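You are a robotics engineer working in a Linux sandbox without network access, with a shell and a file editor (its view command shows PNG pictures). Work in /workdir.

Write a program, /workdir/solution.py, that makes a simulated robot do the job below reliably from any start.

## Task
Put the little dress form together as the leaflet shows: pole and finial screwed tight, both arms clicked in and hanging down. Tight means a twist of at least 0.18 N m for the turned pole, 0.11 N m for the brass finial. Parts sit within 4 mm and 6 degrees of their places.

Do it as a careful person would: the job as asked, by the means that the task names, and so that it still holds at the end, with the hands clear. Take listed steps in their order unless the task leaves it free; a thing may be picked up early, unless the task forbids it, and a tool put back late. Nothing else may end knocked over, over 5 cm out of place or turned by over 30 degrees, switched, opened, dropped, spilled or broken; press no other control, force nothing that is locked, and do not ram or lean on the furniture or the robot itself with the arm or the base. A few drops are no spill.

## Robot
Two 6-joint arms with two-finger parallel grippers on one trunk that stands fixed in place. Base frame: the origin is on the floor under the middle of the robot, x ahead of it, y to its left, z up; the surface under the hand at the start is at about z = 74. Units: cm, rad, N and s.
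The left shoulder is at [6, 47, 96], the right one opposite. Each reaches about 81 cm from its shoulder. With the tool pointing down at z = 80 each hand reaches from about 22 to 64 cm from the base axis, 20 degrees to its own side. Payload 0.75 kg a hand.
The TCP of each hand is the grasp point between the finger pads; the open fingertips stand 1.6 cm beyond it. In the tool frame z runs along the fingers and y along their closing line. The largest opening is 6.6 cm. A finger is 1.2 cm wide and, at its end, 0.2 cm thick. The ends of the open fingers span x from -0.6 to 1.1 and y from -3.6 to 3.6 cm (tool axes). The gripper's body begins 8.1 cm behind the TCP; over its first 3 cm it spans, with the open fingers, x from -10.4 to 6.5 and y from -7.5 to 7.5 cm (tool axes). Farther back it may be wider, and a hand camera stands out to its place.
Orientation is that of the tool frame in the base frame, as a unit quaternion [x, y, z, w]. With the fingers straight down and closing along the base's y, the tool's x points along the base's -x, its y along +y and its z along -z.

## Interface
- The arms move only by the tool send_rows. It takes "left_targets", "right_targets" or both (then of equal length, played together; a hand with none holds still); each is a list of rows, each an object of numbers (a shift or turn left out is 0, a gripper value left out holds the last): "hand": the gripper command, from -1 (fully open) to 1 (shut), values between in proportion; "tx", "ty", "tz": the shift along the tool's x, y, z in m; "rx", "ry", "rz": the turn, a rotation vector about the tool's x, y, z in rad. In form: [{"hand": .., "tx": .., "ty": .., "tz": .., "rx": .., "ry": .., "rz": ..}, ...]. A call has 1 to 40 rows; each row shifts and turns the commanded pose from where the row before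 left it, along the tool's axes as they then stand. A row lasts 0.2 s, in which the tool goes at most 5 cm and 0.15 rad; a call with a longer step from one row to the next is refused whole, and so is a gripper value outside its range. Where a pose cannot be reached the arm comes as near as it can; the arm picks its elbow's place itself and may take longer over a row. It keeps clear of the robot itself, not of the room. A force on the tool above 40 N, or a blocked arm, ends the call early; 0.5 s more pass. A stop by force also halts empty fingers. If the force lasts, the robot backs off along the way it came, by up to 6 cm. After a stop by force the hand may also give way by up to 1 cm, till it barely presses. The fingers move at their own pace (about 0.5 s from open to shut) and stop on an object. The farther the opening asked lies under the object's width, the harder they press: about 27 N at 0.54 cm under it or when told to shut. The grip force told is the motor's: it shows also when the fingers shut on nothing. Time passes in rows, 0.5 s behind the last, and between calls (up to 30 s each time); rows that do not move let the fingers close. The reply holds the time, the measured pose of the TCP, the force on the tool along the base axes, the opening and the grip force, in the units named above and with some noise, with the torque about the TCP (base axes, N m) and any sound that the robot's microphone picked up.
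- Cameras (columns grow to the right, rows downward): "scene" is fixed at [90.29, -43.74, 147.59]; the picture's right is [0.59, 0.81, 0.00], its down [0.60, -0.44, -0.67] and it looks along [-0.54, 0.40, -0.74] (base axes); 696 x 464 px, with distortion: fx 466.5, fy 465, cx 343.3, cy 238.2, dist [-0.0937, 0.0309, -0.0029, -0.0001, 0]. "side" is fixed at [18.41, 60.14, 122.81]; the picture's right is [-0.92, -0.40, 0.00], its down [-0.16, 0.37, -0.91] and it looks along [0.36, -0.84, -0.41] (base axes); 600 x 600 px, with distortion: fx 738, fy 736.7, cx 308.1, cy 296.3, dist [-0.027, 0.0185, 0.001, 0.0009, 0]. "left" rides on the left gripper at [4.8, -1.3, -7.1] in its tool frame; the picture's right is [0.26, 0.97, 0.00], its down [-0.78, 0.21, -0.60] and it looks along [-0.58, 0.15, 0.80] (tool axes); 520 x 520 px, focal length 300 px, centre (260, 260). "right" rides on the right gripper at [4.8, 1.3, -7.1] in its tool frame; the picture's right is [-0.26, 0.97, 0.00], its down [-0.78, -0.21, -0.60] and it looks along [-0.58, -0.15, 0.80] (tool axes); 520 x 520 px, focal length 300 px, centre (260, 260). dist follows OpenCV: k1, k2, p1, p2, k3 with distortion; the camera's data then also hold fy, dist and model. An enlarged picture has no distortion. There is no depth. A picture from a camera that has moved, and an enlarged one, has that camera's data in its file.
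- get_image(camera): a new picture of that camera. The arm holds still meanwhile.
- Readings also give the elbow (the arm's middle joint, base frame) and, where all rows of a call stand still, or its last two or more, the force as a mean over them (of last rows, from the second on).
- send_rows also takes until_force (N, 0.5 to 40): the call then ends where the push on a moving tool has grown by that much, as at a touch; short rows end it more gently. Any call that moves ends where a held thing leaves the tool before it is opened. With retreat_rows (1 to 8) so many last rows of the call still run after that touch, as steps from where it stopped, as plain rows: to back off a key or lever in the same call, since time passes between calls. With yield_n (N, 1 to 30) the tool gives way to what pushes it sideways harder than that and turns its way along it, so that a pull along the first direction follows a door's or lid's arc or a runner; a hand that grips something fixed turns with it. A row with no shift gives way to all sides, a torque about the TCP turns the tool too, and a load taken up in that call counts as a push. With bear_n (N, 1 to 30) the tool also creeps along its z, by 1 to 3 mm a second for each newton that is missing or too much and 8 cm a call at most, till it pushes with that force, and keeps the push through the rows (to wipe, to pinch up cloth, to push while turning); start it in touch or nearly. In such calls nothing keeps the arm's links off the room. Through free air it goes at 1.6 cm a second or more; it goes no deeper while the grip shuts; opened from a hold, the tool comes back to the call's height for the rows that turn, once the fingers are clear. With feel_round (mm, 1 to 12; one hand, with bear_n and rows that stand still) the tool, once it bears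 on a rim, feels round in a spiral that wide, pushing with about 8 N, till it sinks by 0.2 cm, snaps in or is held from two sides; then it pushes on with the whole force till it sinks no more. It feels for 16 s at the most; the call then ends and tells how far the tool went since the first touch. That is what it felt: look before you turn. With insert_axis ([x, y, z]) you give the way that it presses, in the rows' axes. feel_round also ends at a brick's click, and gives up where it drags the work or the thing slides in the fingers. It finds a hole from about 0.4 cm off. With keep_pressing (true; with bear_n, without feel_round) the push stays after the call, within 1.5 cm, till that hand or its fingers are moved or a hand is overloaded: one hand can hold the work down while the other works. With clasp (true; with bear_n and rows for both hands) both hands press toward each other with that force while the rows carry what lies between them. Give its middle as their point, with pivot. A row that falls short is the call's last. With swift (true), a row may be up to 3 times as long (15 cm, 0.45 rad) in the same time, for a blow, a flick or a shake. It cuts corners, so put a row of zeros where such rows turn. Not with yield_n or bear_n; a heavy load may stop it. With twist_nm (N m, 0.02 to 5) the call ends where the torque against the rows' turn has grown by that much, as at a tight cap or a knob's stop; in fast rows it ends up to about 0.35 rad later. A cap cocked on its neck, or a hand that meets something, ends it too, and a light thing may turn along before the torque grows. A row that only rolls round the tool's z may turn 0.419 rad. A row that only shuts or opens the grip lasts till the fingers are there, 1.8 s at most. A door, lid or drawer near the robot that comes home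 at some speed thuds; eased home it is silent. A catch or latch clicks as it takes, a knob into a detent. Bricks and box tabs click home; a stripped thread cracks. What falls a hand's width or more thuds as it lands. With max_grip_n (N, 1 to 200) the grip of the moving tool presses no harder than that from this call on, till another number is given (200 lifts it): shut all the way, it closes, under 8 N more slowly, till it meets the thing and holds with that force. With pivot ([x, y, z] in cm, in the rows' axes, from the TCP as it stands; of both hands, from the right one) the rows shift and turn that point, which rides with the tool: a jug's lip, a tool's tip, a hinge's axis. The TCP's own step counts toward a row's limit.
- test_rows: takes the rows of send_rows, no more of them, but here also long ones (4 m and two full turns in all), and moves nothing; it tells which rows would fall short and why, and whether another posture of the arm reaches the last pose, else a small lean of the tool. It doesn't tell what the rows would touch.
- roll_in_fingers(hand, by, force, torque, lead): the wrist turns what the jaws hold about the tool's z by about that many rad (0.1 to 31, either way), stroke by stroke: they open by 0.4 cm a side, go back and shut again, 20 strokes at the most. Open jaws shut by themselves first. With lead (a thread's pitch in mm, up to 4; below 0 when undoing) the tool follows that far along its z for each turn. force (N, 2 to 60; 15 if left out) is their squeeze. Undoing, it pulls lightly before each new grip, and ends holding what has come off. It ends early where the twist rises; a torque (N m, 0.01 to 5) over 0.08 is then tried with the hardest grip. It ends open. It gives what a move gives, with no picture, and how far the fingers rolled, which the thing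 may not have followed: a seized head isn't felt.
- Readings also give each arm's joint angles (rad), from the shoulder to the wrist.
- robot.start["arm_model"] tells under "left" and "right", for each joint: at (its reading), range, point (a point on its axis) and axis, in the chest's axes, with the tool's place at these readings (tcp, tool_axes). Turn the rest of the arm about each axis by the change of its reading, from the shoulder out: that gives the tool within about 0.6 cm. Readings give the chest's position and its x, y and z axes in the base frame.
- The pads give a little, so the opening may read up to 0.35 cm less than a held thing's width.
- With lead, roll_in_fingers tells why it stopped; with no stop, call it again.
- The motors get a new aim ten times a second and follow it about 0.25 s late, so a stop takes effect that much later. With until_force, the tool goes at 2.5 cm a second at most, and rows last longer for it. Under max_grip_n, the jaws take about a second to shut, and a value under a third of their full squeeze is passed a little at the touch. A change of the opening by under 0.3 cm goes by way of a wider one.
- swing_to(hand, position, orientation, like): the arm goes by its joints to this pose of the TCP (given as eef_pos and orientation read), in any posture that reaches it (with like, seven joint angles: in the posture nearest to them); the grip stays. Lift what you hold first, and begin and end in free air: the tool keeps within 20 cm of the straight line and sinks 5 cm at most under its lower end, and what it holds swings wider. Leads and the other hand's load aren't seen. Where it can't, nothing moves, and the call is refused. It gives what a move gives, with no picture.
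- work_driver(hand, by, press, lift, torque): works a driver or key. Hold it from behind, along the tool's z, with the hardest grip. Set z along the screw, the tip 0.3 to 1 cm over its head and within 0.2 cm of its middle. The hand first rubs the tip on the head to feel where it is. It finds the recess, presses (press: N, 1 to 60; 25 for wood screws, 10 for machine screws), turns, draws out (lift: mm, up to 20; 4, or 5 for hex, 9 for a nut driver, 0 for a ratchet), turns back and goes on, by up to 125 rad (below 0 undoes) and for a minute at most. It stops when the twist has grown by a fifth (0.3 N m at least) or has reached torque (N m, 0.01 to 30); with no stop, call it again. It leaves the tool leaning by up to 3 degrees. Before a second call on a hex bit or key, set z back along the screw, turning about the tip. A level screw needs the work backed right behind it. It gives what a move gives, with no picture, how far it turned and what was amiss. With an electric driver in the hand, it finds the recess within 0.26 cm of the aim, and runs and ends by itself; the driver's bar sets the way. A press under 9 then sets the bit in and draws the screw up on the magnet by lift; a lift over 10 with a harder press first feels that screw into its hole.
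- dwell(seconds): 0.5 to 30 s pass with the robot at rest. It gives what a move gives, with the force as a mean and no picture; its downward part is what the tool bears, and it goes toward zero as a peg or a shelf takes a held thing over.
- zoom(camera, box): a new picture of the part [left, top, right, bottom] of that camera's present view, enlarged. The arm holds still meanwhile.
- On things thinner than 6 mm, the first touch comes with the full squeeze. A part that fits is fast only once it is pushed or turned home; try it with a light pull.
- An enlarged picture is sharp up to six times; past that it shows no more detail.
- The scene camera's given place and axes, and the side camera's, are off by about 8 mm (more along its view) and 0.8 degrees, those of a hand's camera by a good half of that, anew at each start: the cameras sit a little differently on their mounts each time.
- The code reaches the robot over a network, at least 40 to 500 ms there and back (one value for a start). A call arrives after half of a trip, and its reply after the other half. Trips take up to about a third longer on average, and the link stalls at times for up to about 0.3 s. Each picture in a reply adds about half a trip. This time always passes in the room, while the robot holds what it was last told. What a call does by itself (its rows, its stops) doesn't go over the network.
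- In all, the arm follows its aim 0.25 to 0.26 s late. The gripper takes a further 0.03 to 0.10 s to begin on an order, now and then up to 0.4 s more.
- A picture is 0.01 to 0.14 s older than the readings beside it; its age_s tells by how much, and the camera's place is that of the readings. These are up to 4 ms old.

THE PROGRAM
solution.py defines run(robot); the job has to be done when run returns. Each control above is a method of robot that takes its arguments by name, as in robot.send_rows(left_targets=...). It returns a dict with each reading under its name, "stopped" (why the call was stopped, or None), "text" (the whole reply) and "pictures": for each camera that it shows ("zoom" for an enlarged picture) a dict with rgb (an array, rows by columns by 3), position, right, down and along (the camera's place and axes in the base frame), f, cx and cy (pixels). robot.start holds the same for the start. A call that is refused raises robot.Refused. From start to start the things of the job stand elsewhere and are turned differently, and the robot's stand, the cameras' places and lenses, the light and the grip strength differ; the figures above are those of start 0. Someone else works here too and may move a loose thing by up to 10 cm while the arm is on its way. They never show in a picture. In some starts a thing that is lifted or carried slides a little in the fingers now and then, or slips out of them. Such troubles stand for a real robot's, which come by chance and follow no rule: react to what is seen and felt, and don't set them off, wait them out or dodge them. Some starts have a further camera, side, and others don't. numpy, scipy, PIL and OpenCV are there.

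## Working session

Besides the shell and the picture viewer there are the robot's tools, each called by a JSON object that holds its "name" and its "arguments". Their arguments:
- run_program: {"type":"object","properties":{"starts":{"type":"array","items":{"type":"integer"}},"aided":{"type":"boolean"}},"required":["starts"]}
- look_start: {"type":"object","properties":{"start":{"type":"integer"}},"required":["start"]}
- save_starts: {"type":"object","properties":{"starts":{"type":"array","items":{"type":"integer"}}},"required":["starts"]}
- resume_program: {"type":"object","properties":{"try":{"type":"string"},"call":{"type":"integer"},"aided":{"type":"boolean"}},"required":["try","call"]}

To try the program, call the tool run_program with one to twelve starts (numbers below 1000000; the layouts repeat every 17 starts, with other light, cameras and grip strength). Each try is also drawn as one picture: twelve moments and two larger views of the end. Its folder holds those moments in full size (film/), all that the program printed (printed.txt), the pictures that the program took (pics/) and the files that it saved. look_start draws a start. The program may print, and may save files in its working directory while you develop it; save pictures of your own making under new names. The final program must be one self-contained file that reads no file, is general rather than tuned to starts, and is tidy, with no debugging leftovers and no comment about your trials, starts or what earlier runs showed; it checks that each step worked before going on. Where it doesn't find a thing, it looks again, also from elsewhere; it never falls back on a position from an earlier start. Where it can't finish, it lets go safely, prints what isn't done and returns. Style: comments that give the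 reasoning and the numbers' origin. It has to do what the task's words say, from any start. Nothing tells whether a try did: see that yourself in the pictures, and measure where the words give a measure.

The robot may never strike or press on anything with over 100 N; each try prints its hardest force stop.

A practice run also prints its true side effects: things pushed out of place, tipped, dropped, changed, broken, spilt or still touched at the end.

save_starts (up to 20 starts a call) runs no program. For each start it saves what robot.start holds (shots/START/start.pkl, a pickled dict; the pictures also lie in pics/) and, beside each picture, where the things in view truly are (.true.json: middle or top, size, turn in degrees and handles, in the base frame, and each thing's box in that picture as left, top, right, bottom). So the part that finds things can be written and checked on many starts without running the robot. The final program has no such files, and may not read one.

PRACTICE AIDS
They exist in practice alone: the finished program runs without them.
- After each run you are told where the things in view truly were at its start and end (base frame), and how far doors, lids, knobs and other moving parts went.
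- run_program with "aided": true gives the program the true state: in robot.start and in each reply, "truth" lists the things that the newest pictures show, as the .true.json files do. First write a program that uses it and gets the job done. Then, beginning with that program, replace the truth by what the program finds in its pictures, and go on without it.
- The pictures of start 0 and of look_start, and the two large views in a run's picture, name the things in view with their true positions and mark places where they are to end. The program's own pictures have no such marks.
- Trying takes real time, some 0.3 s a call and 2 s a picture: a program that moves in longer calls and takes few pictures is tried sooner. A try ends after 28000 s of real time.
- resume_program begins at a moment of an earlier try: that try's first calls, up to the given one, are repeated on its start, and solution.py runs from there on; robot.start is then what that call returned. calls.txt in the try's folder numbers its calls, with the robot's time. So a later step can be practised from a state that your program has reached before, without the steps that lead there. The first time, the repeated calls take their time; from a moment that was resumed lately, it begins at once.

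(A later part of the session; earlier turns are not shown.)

```bash
cd /workdir; cat src/80_skills.py
```

```text
# ---------------------------------------------------------------------------------------------
# Handling: picking parts up and putting them down
# ---------------------------------------------------------------------------------------------
# Where each part is held: height on its axis, width there, and how far beyond the TCP.
HOLDS = {"iron foot": (3.2, 0.58, 0.8), "pin dish": (0.85, 5.57, 1.0), "turned pole": (4.2, 2.55, 1.1),
         "brass collar": (0.75, 3.0, 1.0), "linen torso": (19.3, 2.7, 1.0), "neck cap": (0.7, 3.06, 1.0),
         "brass finial": (1.9, 2.4, 0.5), "padded arm": (-3.0, 1.75, 0.9)}
# To be shifted only, a padded arm is held at its balance point, or lower if that is out of reach.
ARM_HOLDS = [(-6, 1.6, 0.9), (-9, 1.4, 0.9), (-12, 1.25, 0.9)]
# Pinched from straight above it would be held on two edges, and soon tip to either side. A hand
# that leans settles which: the sides at 30 degrees. Leaning more, the lower finger meets the table.
ARM_LEAN = 0.35
# A torso that has fallen is held at its waist, which just goes between the open fingers.
WAIST = (8.2, 6.1, 1.1)
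YAWS = np.arange(24) * 15 * DEG


class Grasp:
    """The tool's pose in a part's frame, the part's width there, and the opening to come with."""

    def __init__(self, local, width, cost, play=2.2):
        self.local, self.width, self.cost = local, width, cost
        self.gap = min(width + play, OPEN)


Move = namedtuple("Move", "cost hand grasp goal taking leaving")
# seat: the part's final pose in the base's frame; out: the way off it, in the same frame;
# entry: how far out the tip meets the mouth; mouth: where they meet, in the base's frame;
# loose: how far out a threaded part comes to rest before it is turned.
Mate = namedtuple("Mate", "base seat out entry mouth loose")
PEG = 0.98


def stacked(base, seat, top, loose=0.0):
    """The seat and the stud's top are heights on the base."""
    return Mate(base, frame(UP * seat), UP, top - seat, UP * top, loose)


def awkwardness(q):
    """The wrist is least exact when nearly straight, and a rolled forearm settles slowly."""
    return 0.3 * abs(q[3]) + 0.08 * abs(q[5]) + 3 * max(0.45 - abs(q[4]), 0) + 0.3 * (q[4] < 0) + max(0.7 - q[2], 0)


class Handler:
    def __init__(self, robot):
        robot = Link(robot)
        self.robot, self.belief = robot, Belief()
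        self.hands = self.left, self.right = [Hand(robot, self.belief, side) for side in SHOULDER]
        shapes = [("iron foot", FOOT, True), ("pin dish", DISH), ("turned pole", POLE), ("brass collar", COLLAR),
                  ("linen torso", TORSO, True), ("neck cap", CAP), ("brass finial", FINIAL),
                  ("padded arm", ARM), ("padded arm", ARM)]
        self.parts = [Part(self.belief, *shape) for shape in shapes]
        self.foot, self.dish, self.pole, self.collar, self.torso, self.cap, self.finial, *self.arms = self.parts
        self.mates = {self.dish: stacked(self.foot, 2.2, 4), self.pole: stacked(self.foot, 2.6, 4, 0.4),
                      self.collar: stacked(self.pole, 6.5, 12.6), self.torso: stacked(self.pole, 7.88, 12.6),
                      self.cap: stacked(self.torso, 20, 21.9), self.finial: stacked(self.torso, 21, 21.9, 0.46)}
        self.room = Room(self.hands, self.parts)
        self.sight = Sight(robot, self.belief, self.room)

    def socket(self, side):
        mouth = SOCKET * [side, 1, 1]
        return Mate(self.torso, frame(mouth, about(2, np.pi * (side > 0))), np.array([side, 0, 0.0]), PEG, mouth, 0.0)

    def stack(self):
        return [part for part in self.parts if part.rides_on(self.foot)]

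    def grasps(self, part, pitches=range(-180, 180, 10), hold=None):
        """Ways to hold a part across its axis, the fingers pitched against it by so many degrees.
        What lies is pinched from above, or with the hand leaning to a side."""
        upward, azimuths = (part.pose @ part.solids[0].pose)[2, :3], YAWS
        leans, play = ((ARM_LEAN, -ARM_LEAN), 1.1) if part in self.arms else ((0, 0.3, -0.3), 2.2)
        if abs(upward[2]) < 0.7:
            if part is self.torso:
                hold, pitches, leans = WAIST, [p for p in pitches if 50 <= abs(p) <= 120], (*leans, 0.55, -0.55)
            azimuths = heading(upward) + np.add.outer([0, np.pi], leans).ravel()
        height, width, beyond = hold or HOLDS[part.name]
        ground = TABLE_Z + (self.mates[self.dish].seat[2, 3] if part is self.foot else 0)
        grasps = []
        for pitch, azimuth in itertools.product(pitches, azimuths):
            R = tool_axes(azimuth, pitch * DEG)
            tool = part.pose @ part.solids[0].pose @ frame(UP * height - R[:, 2] * beyond, R)
            if tool[2, 2] < 0.05:
                # The fingertips stay off the ground, the lower one of a leaning hand only just.
                aslant = abs(tool[2, 1]) * (width + play) / 2
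                too_low = ground + max(0.22, 0.05 + aslant) - carry(tool, FINGERS[1].corners)[:, 2].min()
                local = inverse(part.pose) @ shifted(tool, UP * max(too_low, 0))
                if min(block.distance(carry(inverse(local), part.points)).min() for block in PALM) > 0.2:
                    lean = angle_between(tool[:3, 2], -UP)
                    cost = 0.3 * lean if part is self.torso else 1.2 * lean + 1.5 * aslant
                    if part in self.arms:
                        cost = 1.2 * abs(abs(pitch) - 90) * DEG + 0.2 * max(-6 - height, 0)
                    grasps.append(Grasp(local, width, cost, play))
        return grasps

    @staticmethod
    def stand_off(pose, part, tool):
        """How far the tool backs along its fingers till they are well clear of the part."""
        local = carry(inverse(tool) @ pose, part.points)
        return np.clip(TIP + 2.5 - local[np.abs(local[:, 0]) < 2, 2].min(initial=0), 5, 12)

    def rate(self, hand, tools, gap, load, but):
        """(cost, postures) for running through tool poses; None if out of reach or blocked."""
        for q in sorted(hand.postures(tools[0]), key=awkwardness):
            postures = [q]
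            try:
                for tool in tools[1:]:
                    postures.append(hand.posture(tool, postures[-1], 0.05))
            except Trouble:
                continue
            # The fingertips may come close to the table; nothing else should come close to anything.
            clear = self.room.clearance(hand, postures, gap, load, [*but, self.room.other(hand)], TABLE_Z - 1.5, 2).min()
            palm = carry(tools[0], np.vstack([block.corners for block in PALM]))[:, 2].min() - TABLE_Z
            clear = min(clear, palm - 0.5)
            if clear > 0.4:
                return awkwardness(q) + 0.8 * max(1.6 - clear, 0) ** 2, postures
        return None

    def run_up(self, hand, part, tool):
        """Far out, the shoulder cannot lift the iron foot. This is the shortest free way to draw
        it nearer over the table first, or None."""
        if part is not self.foot:
            return np.zeros(3)
        outline = carry(part.pose, part.points[part.points[:, 2] < 0.5])
        for length, swing in itertools.product((0, 2, 4, 6, 9, 12), (0, 0.4, -0.4, 0.8, -0.8)):
            draw = length * level(heading(hand.shoulder - tool[:3, 3]) + swing)
            if any(strain(q) < hand.strength for q in hand.postures(shifted(tool, draw))) and \
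                    (length == 0 or self.room.space(outline + np.linspace(draw, 0 * draw, 4, False)[:, None], [part]).min() > 0.8):
                return draw
        return None

    def rate_arrival(self, hand, part, local, gap, goal, approach, fine, but):
        """The rating of a part's arrival at goal from `approach` cm off, with the tool at `local` in
        the part's frame. It comes from above, but a padded arm goes into its shoulder peg first.
        Such `fine` work is unsteady with a stretched elbow, and needs some way left in every joint."""
        tool, off = goal @ local, -goal[:3, 0] if fine and part in self.arms else UP
        rated = self.rate(hand, [tool, tool @ frame((0, 0, -4)), shifted(tool, off * approach)], gap, [], [part, *but])
        if rated is None:
            return None
        cost, postures = rated
        spare = np.minimum(postures - JOINT_LOW, JOINT_HIGH - postures).min()
        cost += fine * (5 * max(1.1 - postures[-1][2], 0) + 4 * max(0.35 - spare, 0))
        return cost + 1.5 * (part is self.foot) * max(strain(postures[0]) - hand.strength - 2, 0), postures

    def deliver(self, hand, goals, approach, fine=False, but=()):
        """The cheapest move of the held part to one of the goals, as it now lies in the fingers."""
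        part, moves = hand.held, []
        for cost, goal in goals:
            rated = self.rate_arrival(hand, part, inverse(part.local), min(hand.gap + 2.2, OPEN), goal, approach, fine, but)
            if rated:
                moves.append(Move(cost + rated[0], hand, None, goal, None, rated[1]))
        if not moves:
            raise Trouble(f"the {hand.side} arm cannot set the {part.name} down as it holds it")
        return min(moves, key=lambda move: move.cost)

    def choose(self, part, grasps, goals, approach, hands, fine=False, but=()):
        """The cheapest way to take the part to one of the goals, (cost, pose) pairs."""
        quick, exact, options = {}, {}, []

        def at_least(hand, tool):
            key = hand.side, (tool.round(2) + 0).tobytes()
            if key not in quick:
                quick[key] = min(map(awkwardness, hand.postures(tool)), default=np.inf)
            return quick[key], key

        for hand, grasp in itertools.product(hands, grasps):
            taking, take_key = at_least(hand, part.pose @ grasp.local)
            for cost, goal in goals if taking < np.inf else ():
                leaving, leave_key = at_least(hand, goal @ grasp.local)
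                if leaving < np.inf:
                    options.append((grasp.cost + cost + taking + leaving, cost, hand, grasp, goal, take_key, leave_key))
        best = None
        for bound, cost, hand, grasp, goal, take_key, leave_key in sorted(options, key=lambda option: option[0]):
            if best is not None and bound >= best.cost:
                break
            if take_key not in exact:
                tool = part.pose @ grasp.local
                back, draw = self.stand_off(part.pose, part, tool), self.run_up(hand, part, tool)
                rated = draw is not None and self.rate(
                    hand, [tool, shifted(tool, draw + UP * 3), tool @ frame((0, 0, -back / 2)), tool @ frame((0, 0, -back))],
                    grasp.gap, [], [part])
                exact[take_key] = rated and (rated[0] + 0.2 * np.linalg.norm(draw), rated[1])
            if exact[take_key] and leave_key not in exact:
                exact[leave_key] = self.rate_arrival(hand, part, grasp.local, grasp.gap, goal, approach, fine, but)
            if exact[take_key] and exact[leave_key]:
                (taking_cost, taking), (leaving_cost, leaving) = exact[take_key], exact[leave_key]
                cost += grasp.cost + taking_cost + leaving_cost
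                if best is None or cost < best.cost:
                    way = hand.linkage.tool(np.linspace(taking[1], leaving[-1], 7))
                    if not part.tipped(way, way[[0, -1]]):
                        best = Move(cost, hand, grasp, goal, taking, leaving)
        return best

    def park(self, hand):
        """Folded up in front of its own shoulder, the arm is out of the other's way."""
        posture = np.array([-0.3 * np.sign(hand.shoulder[1]), -0.45, 1.9, 0, 1.35, 0])
        if np.abs(posture - hand.joints).max() > 0.1:
            hand.travel(self.tight_way(hand, posture))

    def go(self, hand, postures, gap=None):
        """Go to the last of the postures. The other arm gives way if it is near any of them."""
        other = self.room.other(hand)
        with_other, without = (self.room.clearance(hand, postures, OPEN, [], [*self.parts, *but], 0).min()
                               for but in ([], [other]))
        if not other.shut and with_other < min(without, 4):
            self.park(other)
        try:
            way = self.room.plan(hand, postures[-1], gap)
        except Trouble:
            if not other.shut:
                self.park(other)
            way = self.tight_way(hand, postures[-1], gap)
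        hand.travel(way, gap)

    def tight_way(self, hand, posture, gap=None):
        """A way with the usual margin, or else with half of it."""
        try:
            return self.room.plan(hand, posture, gap)
        except Trouble:
            return self.room.plan(hand, posture, gap, 1.2)

    def close_on(self, hand, part, grasp, postures):
        """Approach, look again, and close the fingers."""
        self.go(hand, postures, OPEN)
        if part.parent is None:
            part.loosen_spin(0.04 if part in self.arms else 0.2)
        for back in (1.8, 0):
            seen = self.sight.look(hand.camera, part)[0]
            if back and part.parent is None and self.sight.lies_otherwise(part):
                raise Trouble(f"the {part.name} lies another way round")
            if back and not seen:
                raise Trouble(f"the {part.name} is not where it was")
            tool = part.pose @ grasp.local
            if np.linalg.norm(twist_between(tool, hand.linkage.tool(postures[0]))[3:]) > 15 * DEG:
                raise Trouble(f"the {part.name} has turned")
            if back:
                hand.settle(tool @ frame((0, 0, -self.stand_off(part.pose, part, tool))), 0.3, 1)
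                hand.grip(grasp.gap)
                hand.glide(tool @ frame((0, 0, -back)))
        for back in (1.2, 0.6, 0.25, 0, 0, 0):
            left = hand.feed(tool @ frame((0, 0, -back)), gain=0.7)
            if not back and np.linalg.norm(left) < 0.15:
                break
        hand.grip(0)
        if not -0.5 < hand.gap - grasp.width < 0.3:
            raise Trouble(f"the fingers closed to {hand.gap:.1f} cm on the {part.name}")

    def take(self, part, move):
        """Pick the part up. It then rides on the hand."""
        hand, grasp = move.hand, move.grasp
        self.close_on(hand, part, grasp, move.taking)
        hand.taken_from = part.pose
        self.attach(hand, part, grasp)
        start, end = hand.linkage.tool(np.array(move.taking[:2]))[:, :3, 3]
        lifted = shifted(hand.pose, end - start)
        if np.linalg.norm(end[:2] - start[:2]) > 1:
            hand.glide(shifted(lifted, -UP * 2.2), 0.5)
        hand.glide(lifted)
        hand.settle(lifted, 0.6, 2)
        if hand.pose[2, 3] < lifted[2, 3] - 1.5:
            hand.strength = min(hand.strength, strain(hand.joints)) - 0.5
            raise Trouble(f"the {hand.side} arm does not get the {part.name} up")
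        # The pads are 1.3 cm wide at their ends; what has slid by half of that may soon fall.
        held_at = carry(grasp.local, (0, 0, 1))
        before = carry(part.local, held_at)
        self.sight.look(hand.camera, part)
        if np.linalg.norm(carry(part.local, held_at) - before) > 0.6:
            self.stand(hand, frame(np.r_[part.pose[:2, 3], hand.taken_from[2, 3]], hand.taken_from[:3, :3]))
            raise Trouble(f"the {part.name} has slid in the fingers")

    def attach(self, hand, part, grasp):
        """The jaws centre the part between them and set it parallel to their faces."""
        doubt = self.sight.doubt(part, hand.linkage)
        in_tool = inverse(hand.pose) @ part.pose
        axis = (in_tool @ part.solids[0].pose)[:3, 2]
        in_tool[:3, :3] = turn_between(axis, unit(axis * [1, 0, 1])) @ in_tool[:3, :3]
        in_tool[1, 3] -= carry(in_tool, grasp.local[:3, 3] + grasp.local[:3, 2])[1]
        part.put(hand.linkage, hand.pose @ in_tool, [doubt + 0.08, 0.08, doubt + 0.08, 0.02, 0.03, 0.02])
        part.lay_against(hand.pose[:3, 1])
        part.loosen_spin(0.08 if part in self.arms else 0.25)  # closing fingers can roll it
        hand.held, hand.holding_gap = part, hand.gap

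    def tool_for(self, hand, pose):
        """Where the tool has to be for the part that it holds to be at pose."""
        return pose @ inverse(hand.held.local)

    def let_go(self, hand, parent, pose, sd, opening=1.2):
        """Open the fingers a little and back off along them."""
        part = hand.held
        hand.grip(hand.gap + opening)
        part.put(parent, pose, sd)
        hand.held = hand.way_out = hand.taken_from = None
        self.back_off(hand, part)

    def release(self, hand, part):
        hand.grip(hand.gap + 1.6)
        self.back_off(hand, part)

    def back_off(self, hand, part):
        back = self.stand_off(part.pose, part, hand.pose)
        for share in (1, 0.7, 0.4):
            try:
                path = hand.line(hand.pose @ frame((0, 0, -back * share)), 1.5)
            except Trouble:
                continue
            return hand.follow(path)

    def put_down(self, hand, places):
        """Set the held part down on the best of the places, (cost, pose) pairs."""
        part = hand.held
        if part in self.arms:
            # Let go a little before its side lies flat, it does not come down on the lower finger.
            lean = np.arctan(part.local[2, 0] / part.local[2, 1])
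            places = [(cost + 5 * (0.42 - most), part.spun(pose, lean - np.clip(lean, -most, most)))
                      for cost, pose in places for most in (0.42, ARM_LEAN)]
        move = self.deliver(hand, places, OFF_TABLE)
        self.go(hand, move.leaving)
        self.sight.look(hand.camera, part)
        for height in (2, 1.4, 0.9):
            hand.feed(self.tool_for(hand, shifted(move.goal, UP * height)), gain=0.7)
        self.stand(hand, move.goal)

    def stand(self, hand, pose):
        """Lower the held part till the table takes it, and let go."""
        part = hand.held
        hand.push(self.tool_for(hand, shifted(pose, UP * -2)), 8 if part is self.foot else 3.5)
        standing = frame(np.r_[part.pose[:2, 3], pose[2, 3]], pose[:3, :3])
        hand.relax()
        rolls = part in self.arms
        self.let_go(hand, None, standing, [0.3 + 0.3 * rolls] * 2 + [0.01, 0.001, 0.001, 0.06], 1.1 if rolls else 2.2)
        part.upset |= rolls
        part.lay_against(UP)
        part.loosen_spin(0.5 if rolls else 0.15)
        self.sight.look(hand.camera, part)
        part.lay_against(UP)
```

```bash
cd /workdir; cat src/82_survey.py src/84_carrying.py; cat /tmp/t7.py
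```

```text
# ---------------------------------------------------------------------------------------------
# Surveying: finding the parts, and learning the arms' errors from the same pictures
# ---------------------------------------------------------------------------------------------
LAID_OUT = grid(BENCH[0] + [5, 12], BENCH[1] - [7, 12], 4)  # where a fixed camera is zoomed to


class Surveyor(Handler):
    def view_from(self, hand, target, distance, swing=0.0, elevation=65, roll=0.0):
        """A wide view of the table round target, from the hand's own side; a list of one or none."""
        target, other = np.r_[target[:2], TABLE_Z + 1], self.room.other(hand)
        if not other.shut:
            self.park(other)
        dislike = from_about(heading(hand.shoulder - target) + swing, elevation * DEG)
        low = [part for part in self.parts if part is not self.torso or np.linalg.norm(part.pose[:3, 3] - target) < 7]
        if hand.shut or not self.sight.aim(hand, target, distance, dislike, (roll,), low):
            return []
        return [self.sight.scan(hand.camera)]

    def wide_views(self):
        """Views of the whole bench, each from another place."""
        for hand in self.hands:
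            if not hand.shut:
                self.park(hand)
        for camera in self.sight.fixed:
            yield self.sight.scan(camera, LAID_OUT)
        for x, swing, elevation, distance in ((41, 0, 65, 40), (50, 0.8, 50, 32), (34, -0.8, 75, 30)):
            for hand in self.hands:
                for y in np.sign(hand.shoulder[1]) * np.array([17, -10]):
                    yield from self.view_from(hand, (x, y), distance, swing, elevation)

    def calibration_views(self, hand):
        """Rolled both ways and from three sides: that tells the joints' offsets apart."""
        middle = np.mean([p.centre for p in self.parts if p.known and not p.stuffed], 0)
        middle[1] += 4 * np.sign(hand.shoulder[1])
        for view in ((26, 0, 65, 1.3), (24, 0.7, 40), (24, -0.7, 40), (26, 0, 65, -1.3), (28, 0, 25)):
            yield from self.view_from(hand, middle, *view)

    def back_on_seat(self, part, searches):
        """Whether the views show a lost part on its seat after all. It is then taken to be there."""
        mates = [self.socket(1), self.socket(-1)] if part in self.arms else [self.mates.get(part)]
        for mate in mates if part.upset else ():
            if mate and mate.base.known and mate.base in self.stack():
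                seat = mate.base.pose @ shifted(mate.seat, mate.out * mate.loose / 2)
                if not any(p in self.arms and p.known and np.linalg.norm(p.pose[:3, 3] - seat[:3, 3]) < 1 for p in self.parts):
                    for search in searches:
                        search.refresh()
                    evidence, support, tint, _ = self.sight.judge(part, seat, searches)
                    if evidence > 0.8 and support > 0.72 and tint > 0.3:
                        part.put(mate.base, seat, [0.15, 0.15, 0.3, 0.05, 0.02, 0.02])
                        part.known = True
                        return True
        return False

    def gather(self, parts, searches, views, least=0):
        """Take views till these parts are found."""
        while True:
            for part in parts if len(searches) >= least else ():
                if not part.known and not self.back_on_seat(part, searches):
                    self.sight.find(part, searches[::-1])
            missing = [part.name for part in parts if not part.known]
            if not missing:
                return
            search = next(views, None)
            if search is None:
                raise Trouble(f"the {missing[0]} is nowhere to be seen")
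            searches.append(search)

    def anchored(self, views):
        """Views are tied to each other by the parts that nothing else resembles."""
        for search in views:
            for part in (self.foot, self.dish, self.pole):
                if not part.known and self.sight.find(part, [search], 0.7):
                    self.belief.loosen(part.slot, [3, 3, 0, 0, 0, 0])
                    fit = Fit(search.view, part.solids, part.pose, FOUND_PRIOR, search.robot_screens())
                    self.sight.take_in(search.view, part, fit)
                    search.seen[part] = True
            if any(search.seen.values()):
                yield search

    def survey(self):
        for hand in self.hands:
            higher = self.room.raised(hand, hand.joints, TABLE_Z + 32 - hand.pose[2, 3])
            if hand.pose[2, 3] < TABLE_Z + 30 and higher is not None:
                hand.travel([higher])
        searches, views = [], self.anchored(self.wide_views())
        standing = sorted((p for p in self.parts if p not in self.arms), key=lambda p: -p.girth)
        self.gather(standing, searches, views, len(self.sight.fixed) + 4)
        close = [search for hand in self.hands[::-1] for search in self.calibration_views(hand)]
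        # The padded arms stand out little from the table, so they wait for all these views.
        searches[:0] = close
        self.gather(self.arms, searches, views)
        for arm in self.arms:
            self.check_side(arm)
        self.room.map_table(searches)

    def check_side(self, part):
        """Look down on a part from close by: that shows on which side a padded arm has its peg,
        and which way up a flat part lies."""
        hand = min(self.hands, key=lambda h: (h.shut, np.linalg.norm(h.shoulder - part.centre)))
        for search in self.view_from(hand, part.pose[:3, 3], 20, 0, 80 if part in self.arms else 60):
            if self.sight.find(part, [search], 0.7, sweep=False):
                self.sight.measure(search.view, part)

    def glance(self):
        """Look round if the fixed cameras miss a loose part in its place."""
        seen = [self.sight.measure_all(self.sight.snap(camera, LAID_OUT, 2)) for camera in self.sight.fixed]
        if any(p.parent is None and {verdicts.get(p) for verdicts in seen} - {None} == {False} for p in self.parts):
            self.look_round()

    def look_round(self):
        """See that the loose parts are still in their places, and search for those that are not."""
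        loose = sorted((p for p in self.parts if p.parent is None), key=lambda p: -p.girth)
        searches, views = [], (search for search in self.wide_views() if any(search.seen.values()))
        for search in views:
            searches.append(search)
            verdicts = {p: [s.seen.get(p) for s in searches] for p in loose if p.known}
            if len(searches) >= 3 and all(v.count(True) + v.count(False) for v in verdicts.values()):
                break
        for part in loose:
            if part.known and not any(search.seen.get(part) for search in searches):
                part.lose()
        lost = [part for part in loose if not part.known]
        self.gather(lost, searches, itertools.chain(views, self.wide_views()))
        for part in lost:
            if part.parent is None and len(part.twins(part.pose)) > 1 and not part.heavy:
                self.check_side(part)
# ---------------------------------------------------------------------------------------------
# Making room, and shifting parts to where the hand that needs them reaches well
# ---------------------------------------------------------------------------------------------
HANDY = 2.6  # a move that costs more is worth a stop on the way
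OFF_TABLE, OFF_SHOULDER = 3, 3.5  # how far off its place a carried part arrives
MEETINGS = np.array([[40.0, 0, 98], [36, -10, 98], [36, 10, 98]])  # both hands reach there, lying level


class Carrier(Surveyor):
    def resting(self, part, spot, yaw):
        """The part's pose when it lies as laid out, with its middle over spot. A padded arm gets
        its peg level on the nearer side."""
        rest = part.rests()[0]
        upward = -part.local[2, :3] if isinstance(part.parent, Linkage) else part.pose[2, :3]
        if part in self.arms and upward[1] < 0:
            rest = part.spun(rest, np.pi)
        return frame(spot, about(2, yaw)) @ rest

    def fitter_of(self, part):
        return self.helper if part in self.arms else self.worker

    def free_places(self, part, carrier, count=8):
        """(cost, pose) pairs on the bare table, clear of the work, within the carrier's reach and
        as near as may be to where the part's fitter works best, 44 cm from its shoulder."""
        spots, yaws = grid(*BENCH, 2), YAWS[::2 if part in self.arms else 24]
        outlines = np.array([carry(self.resting(part, np.zeros(3), yaw), part.points[::7]) for yaw in yaws])
        outlines = spots[:, None, None] + outlines
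        space = self.room.space(outlines, [part]).min(2)
        near, far = (np.linalg.norm((spots - h.shoulder)[:, :2], axis=1)[:, None] for h in (self.fitter_of(part), carrier))
        cost = 0.05 * np.abs(near - 44) + 0.1 * np.maximum(far - 56, 0) + 3 / (space + 0.01)
        # The gripper's bracket sweeps 12.5 cm round the pole, at the height of the torso's chest.
        from_work = np.linalg.norm((outlines - self.place)[..., :2], axis=3).min(2)
        cost[np.minimum(space, from_work - (11 if part is self.torso else 6.5)) < 2] = np.inf
        places, taken = [], []
        for i in np.argsort(cost.min(1)):
            if cost[i].min() < np.inf and len(taken) < count and all(np.linalg.norm(spots[i] - t) > 4 for t in taken):
                taken.append(spots[i])
                turns = zip(cost[i], yaws) if part in self.arms else ((cost[i, 0], yaw) for yaw in YAWS)
                places += [(c, self.resting(part, spots[i], yaw)) for c, yaw in turns if c < np.inf]
        return places

    def shift(self, part, move):
        self.take(part, move)
        self.put_down(move.hand, [(0, move.goal)])

    def stops(self, part):
        """Each hand's cheapest moves that set the part down on a free place."""
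        grasps = self.grasps(part)
        if part in self.arms:
            # With the peg toward the palm, no hand could lay it level.
            grasps = [g for hold in ARM_HOLDS for g in self.grasps(part, hold=hold) if unit(g.local[:2, 2])[0] > -0.8]
        for hand in self.hands:
            places = self.free_places(part, hand)
            for _ in range(3):
                move = self.choose(part, grasps, places, OFF_TABLE, [hand])
                if move is None:
                    break
                yield move
                places = [(cost, pose) for cost, pose in places
                          if np.linalg.norm(carry(pose, part.middle) - carry(move.goal, part.middle)) > 3]

    def set_aside(self, part):
        move = min(self.stops(part), key=lambda move: move.cost, default=None)
        if move is None:
            raise Trouble(f"there is no place for the {part.name}")
        self.shift(part, move)

    def put_back(self, hand):
        """Set the held part down on a free place or where it was, with the grip that it has."""
        part = hand.held
        if part is self.foot and part.pose[2, 3] < TABLE_Z + 2:
            return self.stand(hand, self.resting(part, np.r_[part.pose[:2, 3], TABLE_Z], heading(part.pose[:3, 0])))
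        places = self.free_places(part, hand) + [(2, hand.taken_from)] * (hand.taken_from is not None)
        self.put_down(hand, places)

    def turn_over(self, part):
        """A flat part that lies upside down goes from hand to hand, and the second takes it from its underside."""
        here, moves = part.local, []
        part.local = self.resting(part, self.place, 0)
        seconds = self.grasps(part, (0,))
        part.local = here
        for giver, taker in (self.hands, self.hands[::-1]):
            goals = []
            for spot, swing, pitch, roll in itertools.product(MEETINGS, (-0.4, 0, 0.4), (1.0, 1.5), YAWS[::3]):
                tool = frame(spot, tool_axes(heading(giver.shoulder - taker.shoulder) + swing, pitch, roll))
                rated = self.rate(taker, [tool, tool @ frame((0, 0, -6))], OPEN, [], [part])
                if rated:
                    goals += [(rated[0], tool @ inverse(grasp.local)) for grasp in seconds[:2]]
            moves.append(self.choose(part, [g for g in self.grasps(part) if g.cost < 0.7], goals, 0, [giver]))
        move = min(filter(None, moves), key=lambda move: move.cost, default=None)
        if move is None:
            raise Trouble(f"no hand can turn the {part.name} over")
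        giver, taker, options = move.hand, self.room.other(move.hand), []
        self.take(part, move)
        self.go(giver, move.leaving)
        for grasp in seconds:
            tool = part.pose @ grasp.local
            rated = self.rate(taker, [tool @ frame((0, 0, -back)) for back in (0, 3, 6)], grasp.gap, [], [part])
            if rated:
                apart = self.room.clearance(taker, rated[1], grasp.gap, [], [part], enough=1).min()
                options += [(rated[0] - 3 * apart, grasp, rated[1])] * bool(apart > -0.2)
        if not options:
            raise Trouble(f"the {taker.side} hand does not get at the {part.name}")
        _, grasp, postures = min(options, key=lambda option: option[0])
        self.close_on(taker, part, grasp, postures)
        self.attach(taker, part, grasp)
        giver.held = giver.taken_from = None
        self.release(giver, part)
        self.sight.look(giver.camera, part)
        self.put_back(taker)

    def best_stop(self, part, chooser, least):
        """The stop on the way, if any, after which the chooser's move costs less than `least`."""
        best, here = None, part.local
        for stop in self.stops(part):
            part.local = stop.goal
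            onward = chooser()
            part.local = here
            if onward is not None and onward.cost + 0.3 * max(stop.cost - HANDY, 0) < least:
                best, least = stop, onward.cost + 0.3 * max(stop.cost - HANDY, 0)
        return best

    def arrange(self, part, chooser, needed=True):
        """The move that chooser finds, after a stop on the way where that makes it much easier.
        If there is none and it is needed, the neighbour that is to blame is set aside."""
        self.glance()
        if part.wrong_way_up(part.pose):
            (self.set_aside if part in self.arms else self.turn_over)(part)
        direct = chooser()
        if direct is None or direct.cost > HANDY:
            stop = self.best_stop(part, chooser, np.inf if direct is None else direct.cost - 0.5)
            if stop is not None:
                self.shift(part, stop)
                direct = chooser()
        if direct is not None or not needed:
            return direct
        neighbours = [p for p in self.parts if p.known and p.parent is None and p not in (part, self.foot)]
        for other in sorted(neighbours, key=lambda p: np.linalg.norm(p.centre - part.centre) - p.size)[:3]:
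            other.known = False
            to_blame = chooser() or self.best_stop(part, chooser, np.inf)
            other.known = True
            if to_blame:
                self.set_aside(other)
                direct = self.arrange(part, chooser, False)
                if direct is not None:
                    return direct
        raise Trouble(f"no hand can bring the {part.name} to its place")

    def plan_work(self):
        """Choose where to build. The finial ends up 34 cm high, and a hand gets straight down onto
        it only 41 to 47 cm from its shoulder; the other hand reaches there from up to 73 cm.
        Each part that has to be shifted, being in the way or too far from its hand, costs about 1."""
        spots, options = grid(*BENCH, 1), []
        spots = spots[self.room.space(spots, self.parts) > 6]
        for hand, other in (self.hands, self.hands[::-1]):
            near, far = (np.linalg.norm((spots - h.shoulder)[:, :2], axis=1) for h in (hand, other))
            relays = sum(np.linalg.norm((p.centre - (other if p in self.arms else hand).shoulder)[:2]) > 62
                         for p in self.parts)
            for spot, a, b in zip(spots, near, far):
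                if 41 < a < 47 and b < 73:
                    gaps = {p: np.linalg.norm((carry(p.pose, p.points) - spot)[:, :2], axis=1).min()
                            - (13 if p is self.torso else 7.5) for p in self.parts if p is not self.foot}
                    in_way = [p for p in gaps if gaps[p] < 0]
                    cost = 0.15 * abs(a - 44) + 0.08 * abs(b - 68) + sum(1 + p.heavy for p in in_way) \
                        + 0.7 * relays + 0.1 * sum(max(3 - abs(gap), 0) for gap in gaps.values())
                    options.append((cost, hand, spot, in_way))
        if not options:
            raise Trouble("there is no place to build the form")
        _, self.worker, self.place, in_way = min(options, key=lambda option: option[0])
        self.helper = self.room.other(self.worker)
        return in_way

    def shoulders(self):
        """A padded arm's seat for each way in which the torso can be turned."""
        return [frame(self.torso.pose[:3, 3], about(2, yaw)) @ self.socket(1).seat for yaw in YAWS]

    def fetch_arm(self, arm):
        """The helper's move that takes a padded arm to the shoulder of the torso, turned to suit.
        The hand leans away from the peg, which keeps the fingers off the torso. Its camera is toward
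        the arm's upper end."""
        grasps = [g for g in self.grasps(arm, (-100, -90, -80)) if g.local[0, 2] > 0]
        goals = [(0, seat) for seat in self.shoulders()]
        return self.choose(arm, grasps, goals, OFF_SHOULDER, [self.helper], True, self.stack())

    def as_if_built(self, action):
        """The action's result with the form standing in its place."""
        saved = self.belief.save()
        self.foot.put(None, frame(self.place), np.zeros(6))
        for part, mate in self.mates.items():
            part.put(mate.base, mate.base.pose @ mate.seat, np.zeros(6))
        result = action()
        self.belief.restore(saved)
        return result

    def lay_arms_ready(self):
        """Once the torso is on, it is in the way of shifting the padded arms."""
        for arm in sorted(self.arms, key=lambda a: np.linalg.norm(a.centre - self.helper.shoulder)):
            self.arrange(arm, lambda: self.as_if_built(lambda: self.fetch_arm(arm)), False)

    def set_foot(self):
        for part in self.plan_work():
            self.set_aside(part)
        self.lay_arms_ready()
        if np.linalg.norm((self.foot.pose[:3, 3] - self.place)[:2]) > 1.5:
            goals = [(0, frame(self.place, about(2, yaw))) for yaw in YAWS]
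            self.shift(self.foot, self.arrange(self.foot, lambda: self.choose(
                self.foot, self.grasps(self.foot), goals, OFF_TABLE, self.hands)))
import resource
import sys;exec(open('/workdir/dev/off.py').read())
import time
mem('import')
def views(run,lo,hi,n=99):
    calls=sorted(int(os.path.basename(f)[:-4]) for f in glob.glob('/workdir/runs/%s/st/*'%run));calls=[c for c in calls if lo<=c<=hi][:n]
    job,cam,first=replay(run,calls[0]);S=[]
    for c in calls:
        d=pickle.load(open('/workdir/runs/%s/st/%d.pkl'%(run,c),'rb'))
        for a,b in zip(job.hands,d['hands']): a.linkage.moved_to(b['joints']);a.gap=b['gap']
        show_to(job,picture_of(run,c));S.append(job.sight.scan([x for x in job.belief.nodes if isinstance(x,Camera) and x.name==d['camera']][0]))
    return job,S
if __name__=='__main__' and len(sys.argv)==1:
    job,S=views('043_start44',292,350,18);mem('%d searches'%len(S));print('X',[s.view.size for s in S[:3]])
    job.arms[0].known=False;t=time.time();print('X',job.sight.find(job.arms[0],S[::-1]),time.time()-t);mem('find')
    job.room.map_table(S);mem('map');job.free_places(job.arms[0],job.left);mem('places');job.plan_work();mem('plan');job.lay_arms_ready=None;list(job.stops(job.arms[0]));mem('stops')
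```

```bash
cd /workdir; cat src/50_hand.py src/95_job.py
```

```text
# ---------------------------------------------------------------------------------------------
# One arm with its gripper: readings, rows, and moves that make up for the joints' friction
# ---------------------------------------------------------------------------------------------
OPEN = 6.6
TIP = 1.6  # the fingertips stand this far beyond the TCP


class Trouble(Exception):
    """A step did not work out as planned."""


class Link:
    """The robot's controls. Notes what the microphone picks up, and makes a refusal a Trouble."""

    def __init__(self, robot):
        self.robot, self.start, self.sounds = robot, robot.start, []

    def __getattr__(self, control):
        def call(**arguments):
            try:
                reply = getattr(self.robot, control)(**arguments)
            except self.robot.Refused as refusal:
                raise Trouble(f"{control} was refused: {refusal}")
            self.sounds += re.findall("snap|click|pop|crack", str(reply.get("heard")))
            return reply
        return call


def finger(side):
    """A finger at no opening. Rows: z, half width, and the inner and outer face's y."""
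    sections = [(TIP, 0.65, 0, 0.2), (-1, 1.5, 0.15, 1.25), (-4.5, 2.7, 0.45, 2.4), (-6, 3.3, 0.55, 2.7),
                (-8.7, 2.4, 0.65, 2.7)]
    return Block([(x, side * y, z) for z, half, *faces in sections for x in (-half, half) for y in faces])


FINGERS = {side: finger(side) for side in (1, -1)}
# The jaws' rail, the motor housing, the camera, and the bracket on the side opposite the camera.
PALM = [box((-3.4, 3.4), (-7.5, 7.5), (-12, -8.1)), box((-3.2, 3.2), (-3.2, 3.2), (-23, -12)),
        box((3, 6.9), (-3.2, 3.2), (-11.5, -7.1)), box((-12, -3), (-2.7, 2.7), (-16.5, -10.5))]


def roomy(q):
    """How far the arm is from meeting itself: the wrist its own column or upper arm, and the
    bracket on the gripper the forearm."""
    tool, elbow, wrist, _ = chain(np.zeros(3), q)
    forearm = np.einsum("...i,...ij->...j", unit(elbow - wrist), tool[..., :3, :3])
    corners = np.array([[-12, y, HAND - 16.5] for y in (-2.7, 0, 2.7)])
    along = np.maximum(forearm @ corners.T, 0)
    bracket = np.sqrt((corners ** 2).sum(1) - along ** 2).min(-1) - 2.5
    column = np.maximum(np.linalg.norm(wrist[..., :2], axis=-1) - 12, wrist[..., 2] - 20)
    return np.minimum(bracket, np.minimum(column, np.linalg.norm(wrist, axis=-1) - 16))


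def strain(q):
    """The shoulder's torque (N m) with the iron foot in the hand: weights times their levers."""
    tool, elbow, wrist, _ = chain(np.zeros(3), q)
    return sum(weight * np.linalg.norm(point[..., :2], axis=-1) / 100
               for weight, point in ((8.1, elbow), (7.7, wrist), (10.5, tool[..., :3, 3])))


class Camera(Body):
    def __init__(self, belief, parent, local, sd, name, robot):
        super().__init__(belief, parent, local, sd)
        self.name, self.lens = name, View(robot.start["pictures"][name])

    def preview(self, pose=None):
        """A view that serves to tell where things would show."""
        self.lens.pose = self.pose if pose is None else pose
        return self.lens


class Hand:
    """Friction leaves each joint free play: it stands still while its command is within BAND
    (measured by reversing each joint) and trails by half of that while it moves. So commands lead
    by that half. A steady sag does not matter: `command` is reckoned anew from each joint that moved."""
    BAND = np.array([9, 17, 13, 3, 4, 8]) * 1e-3
    STIFFNESS = np.array([43, 265, 227, 78, 37, 10.4]) * 100  # N cm per rad, from force against lag
    GRAIN = 6e-4  # a change of a joint below this is not worth asking for
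    REVERSAL = np.array([1.2, 2, 2, 4, 3, 4]) * 1e-3  # and below this not worth crossing the band for
    STRAIGHT = 0.22  # a wrist bent by less is too near its singular posture

    def __init__(self, robot, belief, side):
        self.robot, self.side, self.shoulder = robot, side, SHOULDER[side]
        self.linkage = Linkage(belief, side)
        self.read(robot.start)
        self.command, self.way = self.joints, np.zeros(6)
        self.shut, self.held, self.way_out = False, None, None
        self.taken_from, self.holding_gap = None, 0.0
        self.strength = 11.8  # N m; the shoulder stalls at about 12.5, though it holds and lowers more
        self.mount = inverse(self.read_pose) @ camera_pose(robot.start["pictures"][side])
        self.camera = Camera(belief, self.linkage, self.mount, [0.35] * 3 + [0.007] * 3, side, robot)

    @property
    def joints(self):
        return self.linkage.joints

    @property
    def pose(self):
        return self.linkage.pose

    def read(self, reply):
        name = self.side + "_"
        self.gap, self.grip_force = reply[name + "finger_gap"], reply[name + "grasp_force"]
        self.force, self.moment = np.array(reply[name + "wrist_force"]), np.array(reply[name + "moment"])
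        self.read_pose = frame(reply[name + "eef_pos"], Rotation.from_quat(reply[name + "orientation"]).as_matrix())
        self.locate(self.read_pose, np.delete(reply[name + "joint angles"], 2) * MIRROR[self.side], 7e-4)

    def locate(self, pose, q, q_sd):
        """Joint angles from the tool's pose, which is read more finely than they are."""
        sd = np.repeat([0.015, 7e-4], 3)
        J = jacobian(self.shoulder, q) / sd[:, None]
        error = twist_between(chain(self.shoulder, q)[0], pose) / sd
        self.linkage.moved_to(q + np.linalg.solve(J.T @ J + np.eye(6) / q_sd ** 2, J.T @ error))

    def solids(self, pose=None, gap=None):
        """The gripper as (pose, solids) pairs."""
        pose, gap = self.pose if pose is None else pose, self.gap if gap is None else gap
        return [(pose, PALM)] + [(pose @ frame((0, side * gap / 2, 0)), [f]) for side, f in FINGERS.items()]

    def postures(self, pose, spare=0.06):
        """Joint readings that bring the tool to pose, clear of the limits, the nearest first."""
        fit = [q for q in self.linkage.postures(pose)
               if (q > JOINT_LOW + spare).all() and (q < JOINT_HIGH - spare).all()
               and q[2] > 0.3 + 2 * spare and abs(q[4]) > self.STRAIGHT / 2 + 2 * spare and roomy(q) > 15 * spare]
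        return sorted(fit, key=lambda q: np.abs(q - self.joints).sum())

    def posture(self, pose, near=None, spare=0.01):
        """The posture for a pose that lies on the same branch as the present one."""
        near = self.joints if near is None else near
        for q in self.postures(pose, spare):
            if np.abs(q - near).max() < 1.2:
                return q
        raise Trouble(f"the {self.side} arm does not reach there")

    def rows(self, commands, gap=None):
        poses = chain(self.shoulder, np.array([self.command, *commands]))[0]
        rows = []
        for before, after in zip(poses, poses[1:]):
            step = inverse(before) @ after
            rows.append(dict(zip(("tx", "ty", "tz", "rx", "ry", "rz"),
                                 map(float, np.r_[step[:3, 3] / 100, turn_of(step[:3, :3])]))))
        if gap is not None:
            rows[0]["hand"], self.shut = 1 - 2 * gap / OPEN, False
        return rows

    def send(self, rows, **options):
        for first in range(0, len(rows), 40):
            reply = self.robot.send_rows(**{self.side + "_targets": rows[first:first + 40]}, **options)
            self.read(reply)
            if reply["stopped"]:
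                break
        return reply

    def follow(self, path, rest=2, gap=None):
        """Run through the postures of path, a row each, then put the commands back into the
        middle of the bands so that the joints stop creeping. Returns what is left to go."""
        start = q = self.joints
        commands, way = [], np.zeros(6)
        for goal in path:
            moving = np.abs(goal - q) > self.GRAIN
            way = np.where(moving, np.sign(goal - q), way)
            q = np.where(moving, goal, q)
            if not commands:
                commands.append(start + way * self.BAND / 2)
            commands.append(q + way * self.BAND / 2)
        reply = self.send(self.rows(commands + commands[-1:] * rest + [q], gap))
        left = q - self.joints
        stuck = np.abs(self.joints - start) < self.GRAIN
        self.command, self.way = np.where(stuck, q, self.joints), np.zeros(6)
        if reply["stopped"]:
            self.command = self.joints
            raise Trouble(f"the {self.side} arm was stopped: {reply['stopped']}")
        return left

    def travel(self, waypoints, gap=None):
        """Go through postures on straight lines of the joints, easing off at each corner."""
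        path, q, speed = [], self.joints, 3.5 if self.held is None else 2.5
        for goal in waypoints:
            if q[4] * goal[4] < 0:
                bends = np.sign(q[4]) * self.STRAIGHT * np.array([1, 0, -1])
                before, straight, after = q + np.outer(np.clip((q[4] - bends) / (q[4] - goal[4]), 0, 1), goal - q)
                self.follow(path + self.eased(q, before, speed), 1, gap)
                self.pass_straight(straight, after)
                path, q = [], self.joints
            path += self.eased(q, goal, speed)
            q = goal
        self.follow(path, 3, gap)

    def eased(self, q, goal, speed):
        """Rows may be 5 cm and 0.15 rad long; the eased line is pi/2 faster in its middle."""
        poses = chain(self.shoulder, np.linspace(q, goal, 30))[0]
        length = max(np.linalg.norm(np.diff(poses[:, :3, 3], axis=0), axis=1).max() * 29 / speed,
                     np.linalg.norm(np.diff(poses[:, :3, :3], axis=0), axis=(1, 2)).max() * 29 / 0.18,
                     np.abs(goal - q).max() / 0.16)
        count = int(length * np.pi / 2) + 1
        return [q + (goal - q) * (1 - np.cos(np.pi * i / count)) / 2 for i in range(1, count + 1)]

    def pass_straight(self, straight, after):
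        """Rows leave it open which way the arm passes a straight wrist; a swing does not. With a
        long load it may be refused. Rows then do if the wrist bends alone, and if none of the
        robot's aims, two to a row, falls on the straight posture itself."""
        pose, side = chain(self.shoulder, after)[0], np.sign(after[4])
        try:
            self.read(self.robot.swing_to(hand=self.side, position=pose[:3, 3].tolist(),
                                          orientation=Rotation.from_matrix(pose[:3, :3]).as_quat().tolist(),
                                          like=np.insert(after * MIRROR[self.side], 2, 0).tolist()))
        except Trouble:
            self.follow(self.eased(self.joints, np.r_[straight[:4], -0.11 * side, straight[5]], 2.5))
            self.send(self.rows([np.r_[self.command[:4], bend * side, self.command[5]] for bend in (0.035, 0.15)]))
        self.command, self.way = self.joints, np.zeros(6)
        if self.joints[4] * side < 0:
            raise Trouble(f"the {self.side} wrist does not bend the other way")

    def line(self, goal, pace):
        """Postures along the straight line of the tool to goal, pace cm apart."""
        start, path = self.pose, [self.joints]
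        twist = twist_between(start, goal)
        count = int(max(np.linalg.norm(twist[:3]) / pace, np.linalg.norm(twist[3:]) / 0.08)) + 1
        for i in range(1, count + 1):
            path.append(self.posture(nudged(start, twist * i / count), path[-1]))
        return path[1:]

    def glide(self, goal, pace=1.0):
        self.follow(self.line(goal, pace))
        return twist_between(self.pose, goal)

    def settle(self, goal, within=0.07, tries=4, lever=0.0):
        """Bring the tool to goal in free air, judged at `lever` cm beyond the TCP. The robot's
        aims scatter by about 0.5 mm, so this is partly a matter of trying again."""
        point = np.array([0, 0, lever])
        for attempt in range(tries + 1):
            off = max(np.linalg.norm(carry(goal, point) - carry(self.pose, point)),
                      5 * np.linalg.norm(twist_between(self.pose, goal)[3:]))
            if off < within or attempt == tries:
                return off
            self.glide(goal)

    def feed(self, goal, axis=None, gain=0.5):
        """One row to goal, and the joints stay at the edges of their bands: the steadiest way to
        make a short move. Only a share of the last error is made up, since about half of it is
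        scatter; none along `axis`, where it may come from a touch. Returns what is left to go."""
        expected = self.command - self.way * self.BAND / 2
        error = self.joints - expected
        if axis is not None:
            J = jacobian(self.shoulder, self.joints)
            error -= np.linalg.solve(J, np.r_[axis, 0, 0, 0]) * (axis @ J[:3] @ error)
        error *= np.where(self.way == 0, np.sign(gain), gain)
        step = self.posture(goal) - expected - error
        way = np.where(np.abs(step) > self.REVERSAL, np.sign(step), self.way)
        moves = step * way > 0
        self.command = self.command + moves * error
        command = self.command + moves * step + (way - self.way) * self.BAND / 2
        if self.send(self.rows(self.eased(self.command, command, 4.5)) + [{}])["stopped"]:
            self.command, self.way = self.joints, np.zeros(6)
            raise Trouble(f"the {self.side} arm met something hard")
        self.command, self.way = command, way
        return twist_between(self.pose, goal)[:3]

    def push(self, goal, force, step=0.3, gain=0.0):
        """Go on to goal in steps; True if the push grows by `force` first. While all joints keep
        going one way their friction is steady, and the force reads to about 1 N."""
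        axis = unit(goal[:3, 3] - self.pose[:3, 3])
        ahead = (goal[:3, 3] - self.linkage.tool(self.command - self.way * self.BAND / 2)[:3, 3]) @ axis
        left, free = (goal[:3, 3] - self.pose[:3, 3]) @ axis, self.force @ axis
        while left > step / 2:
            ahead -= step
            lag = self.feed(shifted(goal, -axis * ahead), axis, gain) @ axis
            before, left = left, ahead + lag
            if free - self.force @ axis > force or lag > 1 + force / 5:
                return True
            if before - left > step / 2:
                free = (free + self.force @ axis) / 2
        return False

    def roll(self, angle, **options):
        """Turn the last joint alone; rows that do only that may be 0.419 rad long."""
        count = int(abs(angle) / 0.41) + 1
        stopped = self.send([{"rz": float(angle / count)}] * count, **options)["stopped"]
        self.command = self.command + [0, 0, 0, 0, 0, angle]
        if stopped:
            self.command, self.way = self.joints, np.zeros(6)
        return stopped

    def lean(self, force, point):
        """The change of the command that makes the arm press with this force at the point."""
        return jacobian(self.shoulder, self.joints, point)[:3].T @ force / self.STIFFNESS

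    def relax(self):
        """Stop pushing."""
        q = self.joints
        self.send(self.rows([q]))
        self.command, self.way = q, np.zeros(6)

    def grip(self, gap, force=200):
        self.shut = gap == 0
        self.send([{"hand": float(1 - 2 * min(gap, OPEN) / OPEN)}], max_grip_n=force)
# ---------------------------------------------------------------------------------------------
# The job: the leaflet's steps, each tried again after a look round if it goes wrong
# ---------------------------------------------------------------------------------------------
class Job(Hanger):
    def steps(self):
        return [("finding the parts", self.survey),
                ("1, the iron foot", self.set_foot),
                ("2, the pin dish", lambda: self.put_on(self.dish)),
                ("3, the pole, screwed tight", self.screw_pole),
                ("4, the collar", lambda: self.put_on(self.collar)),
                ("5, the torso", self.put_torso_on),
                ("6, the neck cap", lambda: self.put_on(self.cap)),
                ("7, the finial, screwed tight", self.screw_finial),
                ("8, the first padded arm", lambda: self.add_arms(1)),
                ("8, the second padded arm", lambda: self.add_arms(2)),
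                ("a last look", self.look_over)]

    def put_on(self, part):
        mate = self.mates[part]
        if part.parent is None or not mate.loose and not self.seated(part, mate):
            self.mount(part)

    def put_torso_on(self):
        self.lay_arms_ready()
        self.put_on(self.torso)

    def screw_pole(self):
        self.put_on(self.pole)
        self.screw(self.worker, self.pole, 0.18, 40)
        self.check_screwed(self.pole)

    def screw_finial(self):
        self.put_on(self.finial)
        self.steady(self.helper)
        self.screw(self.worker, self.finial, 0.11, 21)
        self.release(self.helper, self.torso)
        self.check_screwed(self.finial)

    def check_screwed(self, part):
        self.belief.loosen(part.slot, [0, 0, 0.3, 0, 0, 0])
        self.view_mate(self.helper, part, self.mates[part])
        self.confirm(self.helper, part, self.mates[part], 0.25)

    def socket_for(self, arm):
        """The shoulder that the arm hangs in, else the free one, else the one toward the helper."""
        sides = [np.sign(a.local[0, 3]) * (1 if a is arm else -1) for a in self.arms if a.parent is self.torso]
        return self.socket(sides[0] if sides else
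                           np.sign(self.torso.pose[:3, 0] @ (self.helper.shoulder - self.torso.centre)))

    def add_arms(self, count):
        """See to it that so many padded arms hang right."""
        arms = sorted(self.arms, key=lambda a: (a.parent is None, np.linalg.norm(a.centre - self.helper.shoulder)))
        for arm in arms[:count]:
            if arm.parent is None or not self.seated(arm, self.socket_for(arm)):
                self.hang(arm, self.socket_for(arm))

    def look_over(self):
        """With the hands off, see that the arms are still on and hang straight down."""
        self.add_arms(2)
        arms = sorted(self.arms, key=lambda a: np.linalg.norm(a.centre - self.helper.shoulder))
        for hand, arm in zip((self.helper, self.worker), arms):
            self.view_mate(hand, arm, self.socket_for(arm))
            self.belief.loosen(arm.slot, [0.1, 0.02, 0.02, 0.05, 0.005, 0.005])
            self.confirm(hand, arm, self.socket_for(arm))
        for hand in self.hands:
            self.park(hand)

    def free_hand(self, hand):
        """Bring a hand to a safe state: nothing held, and clear of the parts."""
        hand.read(self.robot.dwell(seconds=0.5))
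        hand.relax()
        part = hand.held
        if part is not None and hand.gap < hand.holding_gap / 2:
            part.lose()
            hand.held = hand.taken_from = None
        if hand.way_out is not None:
            way_out, hand.way_out = hand.way_out, None
            hand.glide(way_out)
        if hand.held is not None:
            self.put_back(hand)
        else:
            hand.grip(hand.gap + 1.6)
            near = min((p for p in self.parts if p.known), default=None,
                       key=lambda p: np.linalg.norm(carry(p.pose, p.points) - hand.pose[:3, 3], axis=1).min())
            if near is not None and self.room.clearance(hand, hand.joints, but=[self.room.other(hand)])[0] < 2.5:
                self.back_off(hand, near)

    def recover(self):
        for hand in sorted(self.hands, key=lambda h: h.held is None):
            self.free_hand(hand)
        if self.room.clutter.size or self.room.bare.any():
            self.look_round()

    def work(self):
        """Returns the steps that are not done."""
        steps = self.steps()
        for done, (name, step) in enumerate(steps):
            for attempt in range(5):
                try:
                    if attempt:
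                        self.recover()
                    step()
                    break
                except Trouble as trouble:
                    print(f"Step {name}: {trouble}.")
            else:
                return [name for name, _ in steps[done:]]
        return []

    def give_up(self):
        for action in (self.free_hand, self.park):
            for hand in self.hands:
                try:
                    action(hand)
                except Trouble as trouble:
                    print(f"While letting go: {trouble}.")


def finish(job):
    left = job.work()
    if left:
        job.give_up()
        print("Not done:", "; ".join(left))
    else:
        print("The dress form is together.")


def run(robot):
    finish(Job(robot))
```

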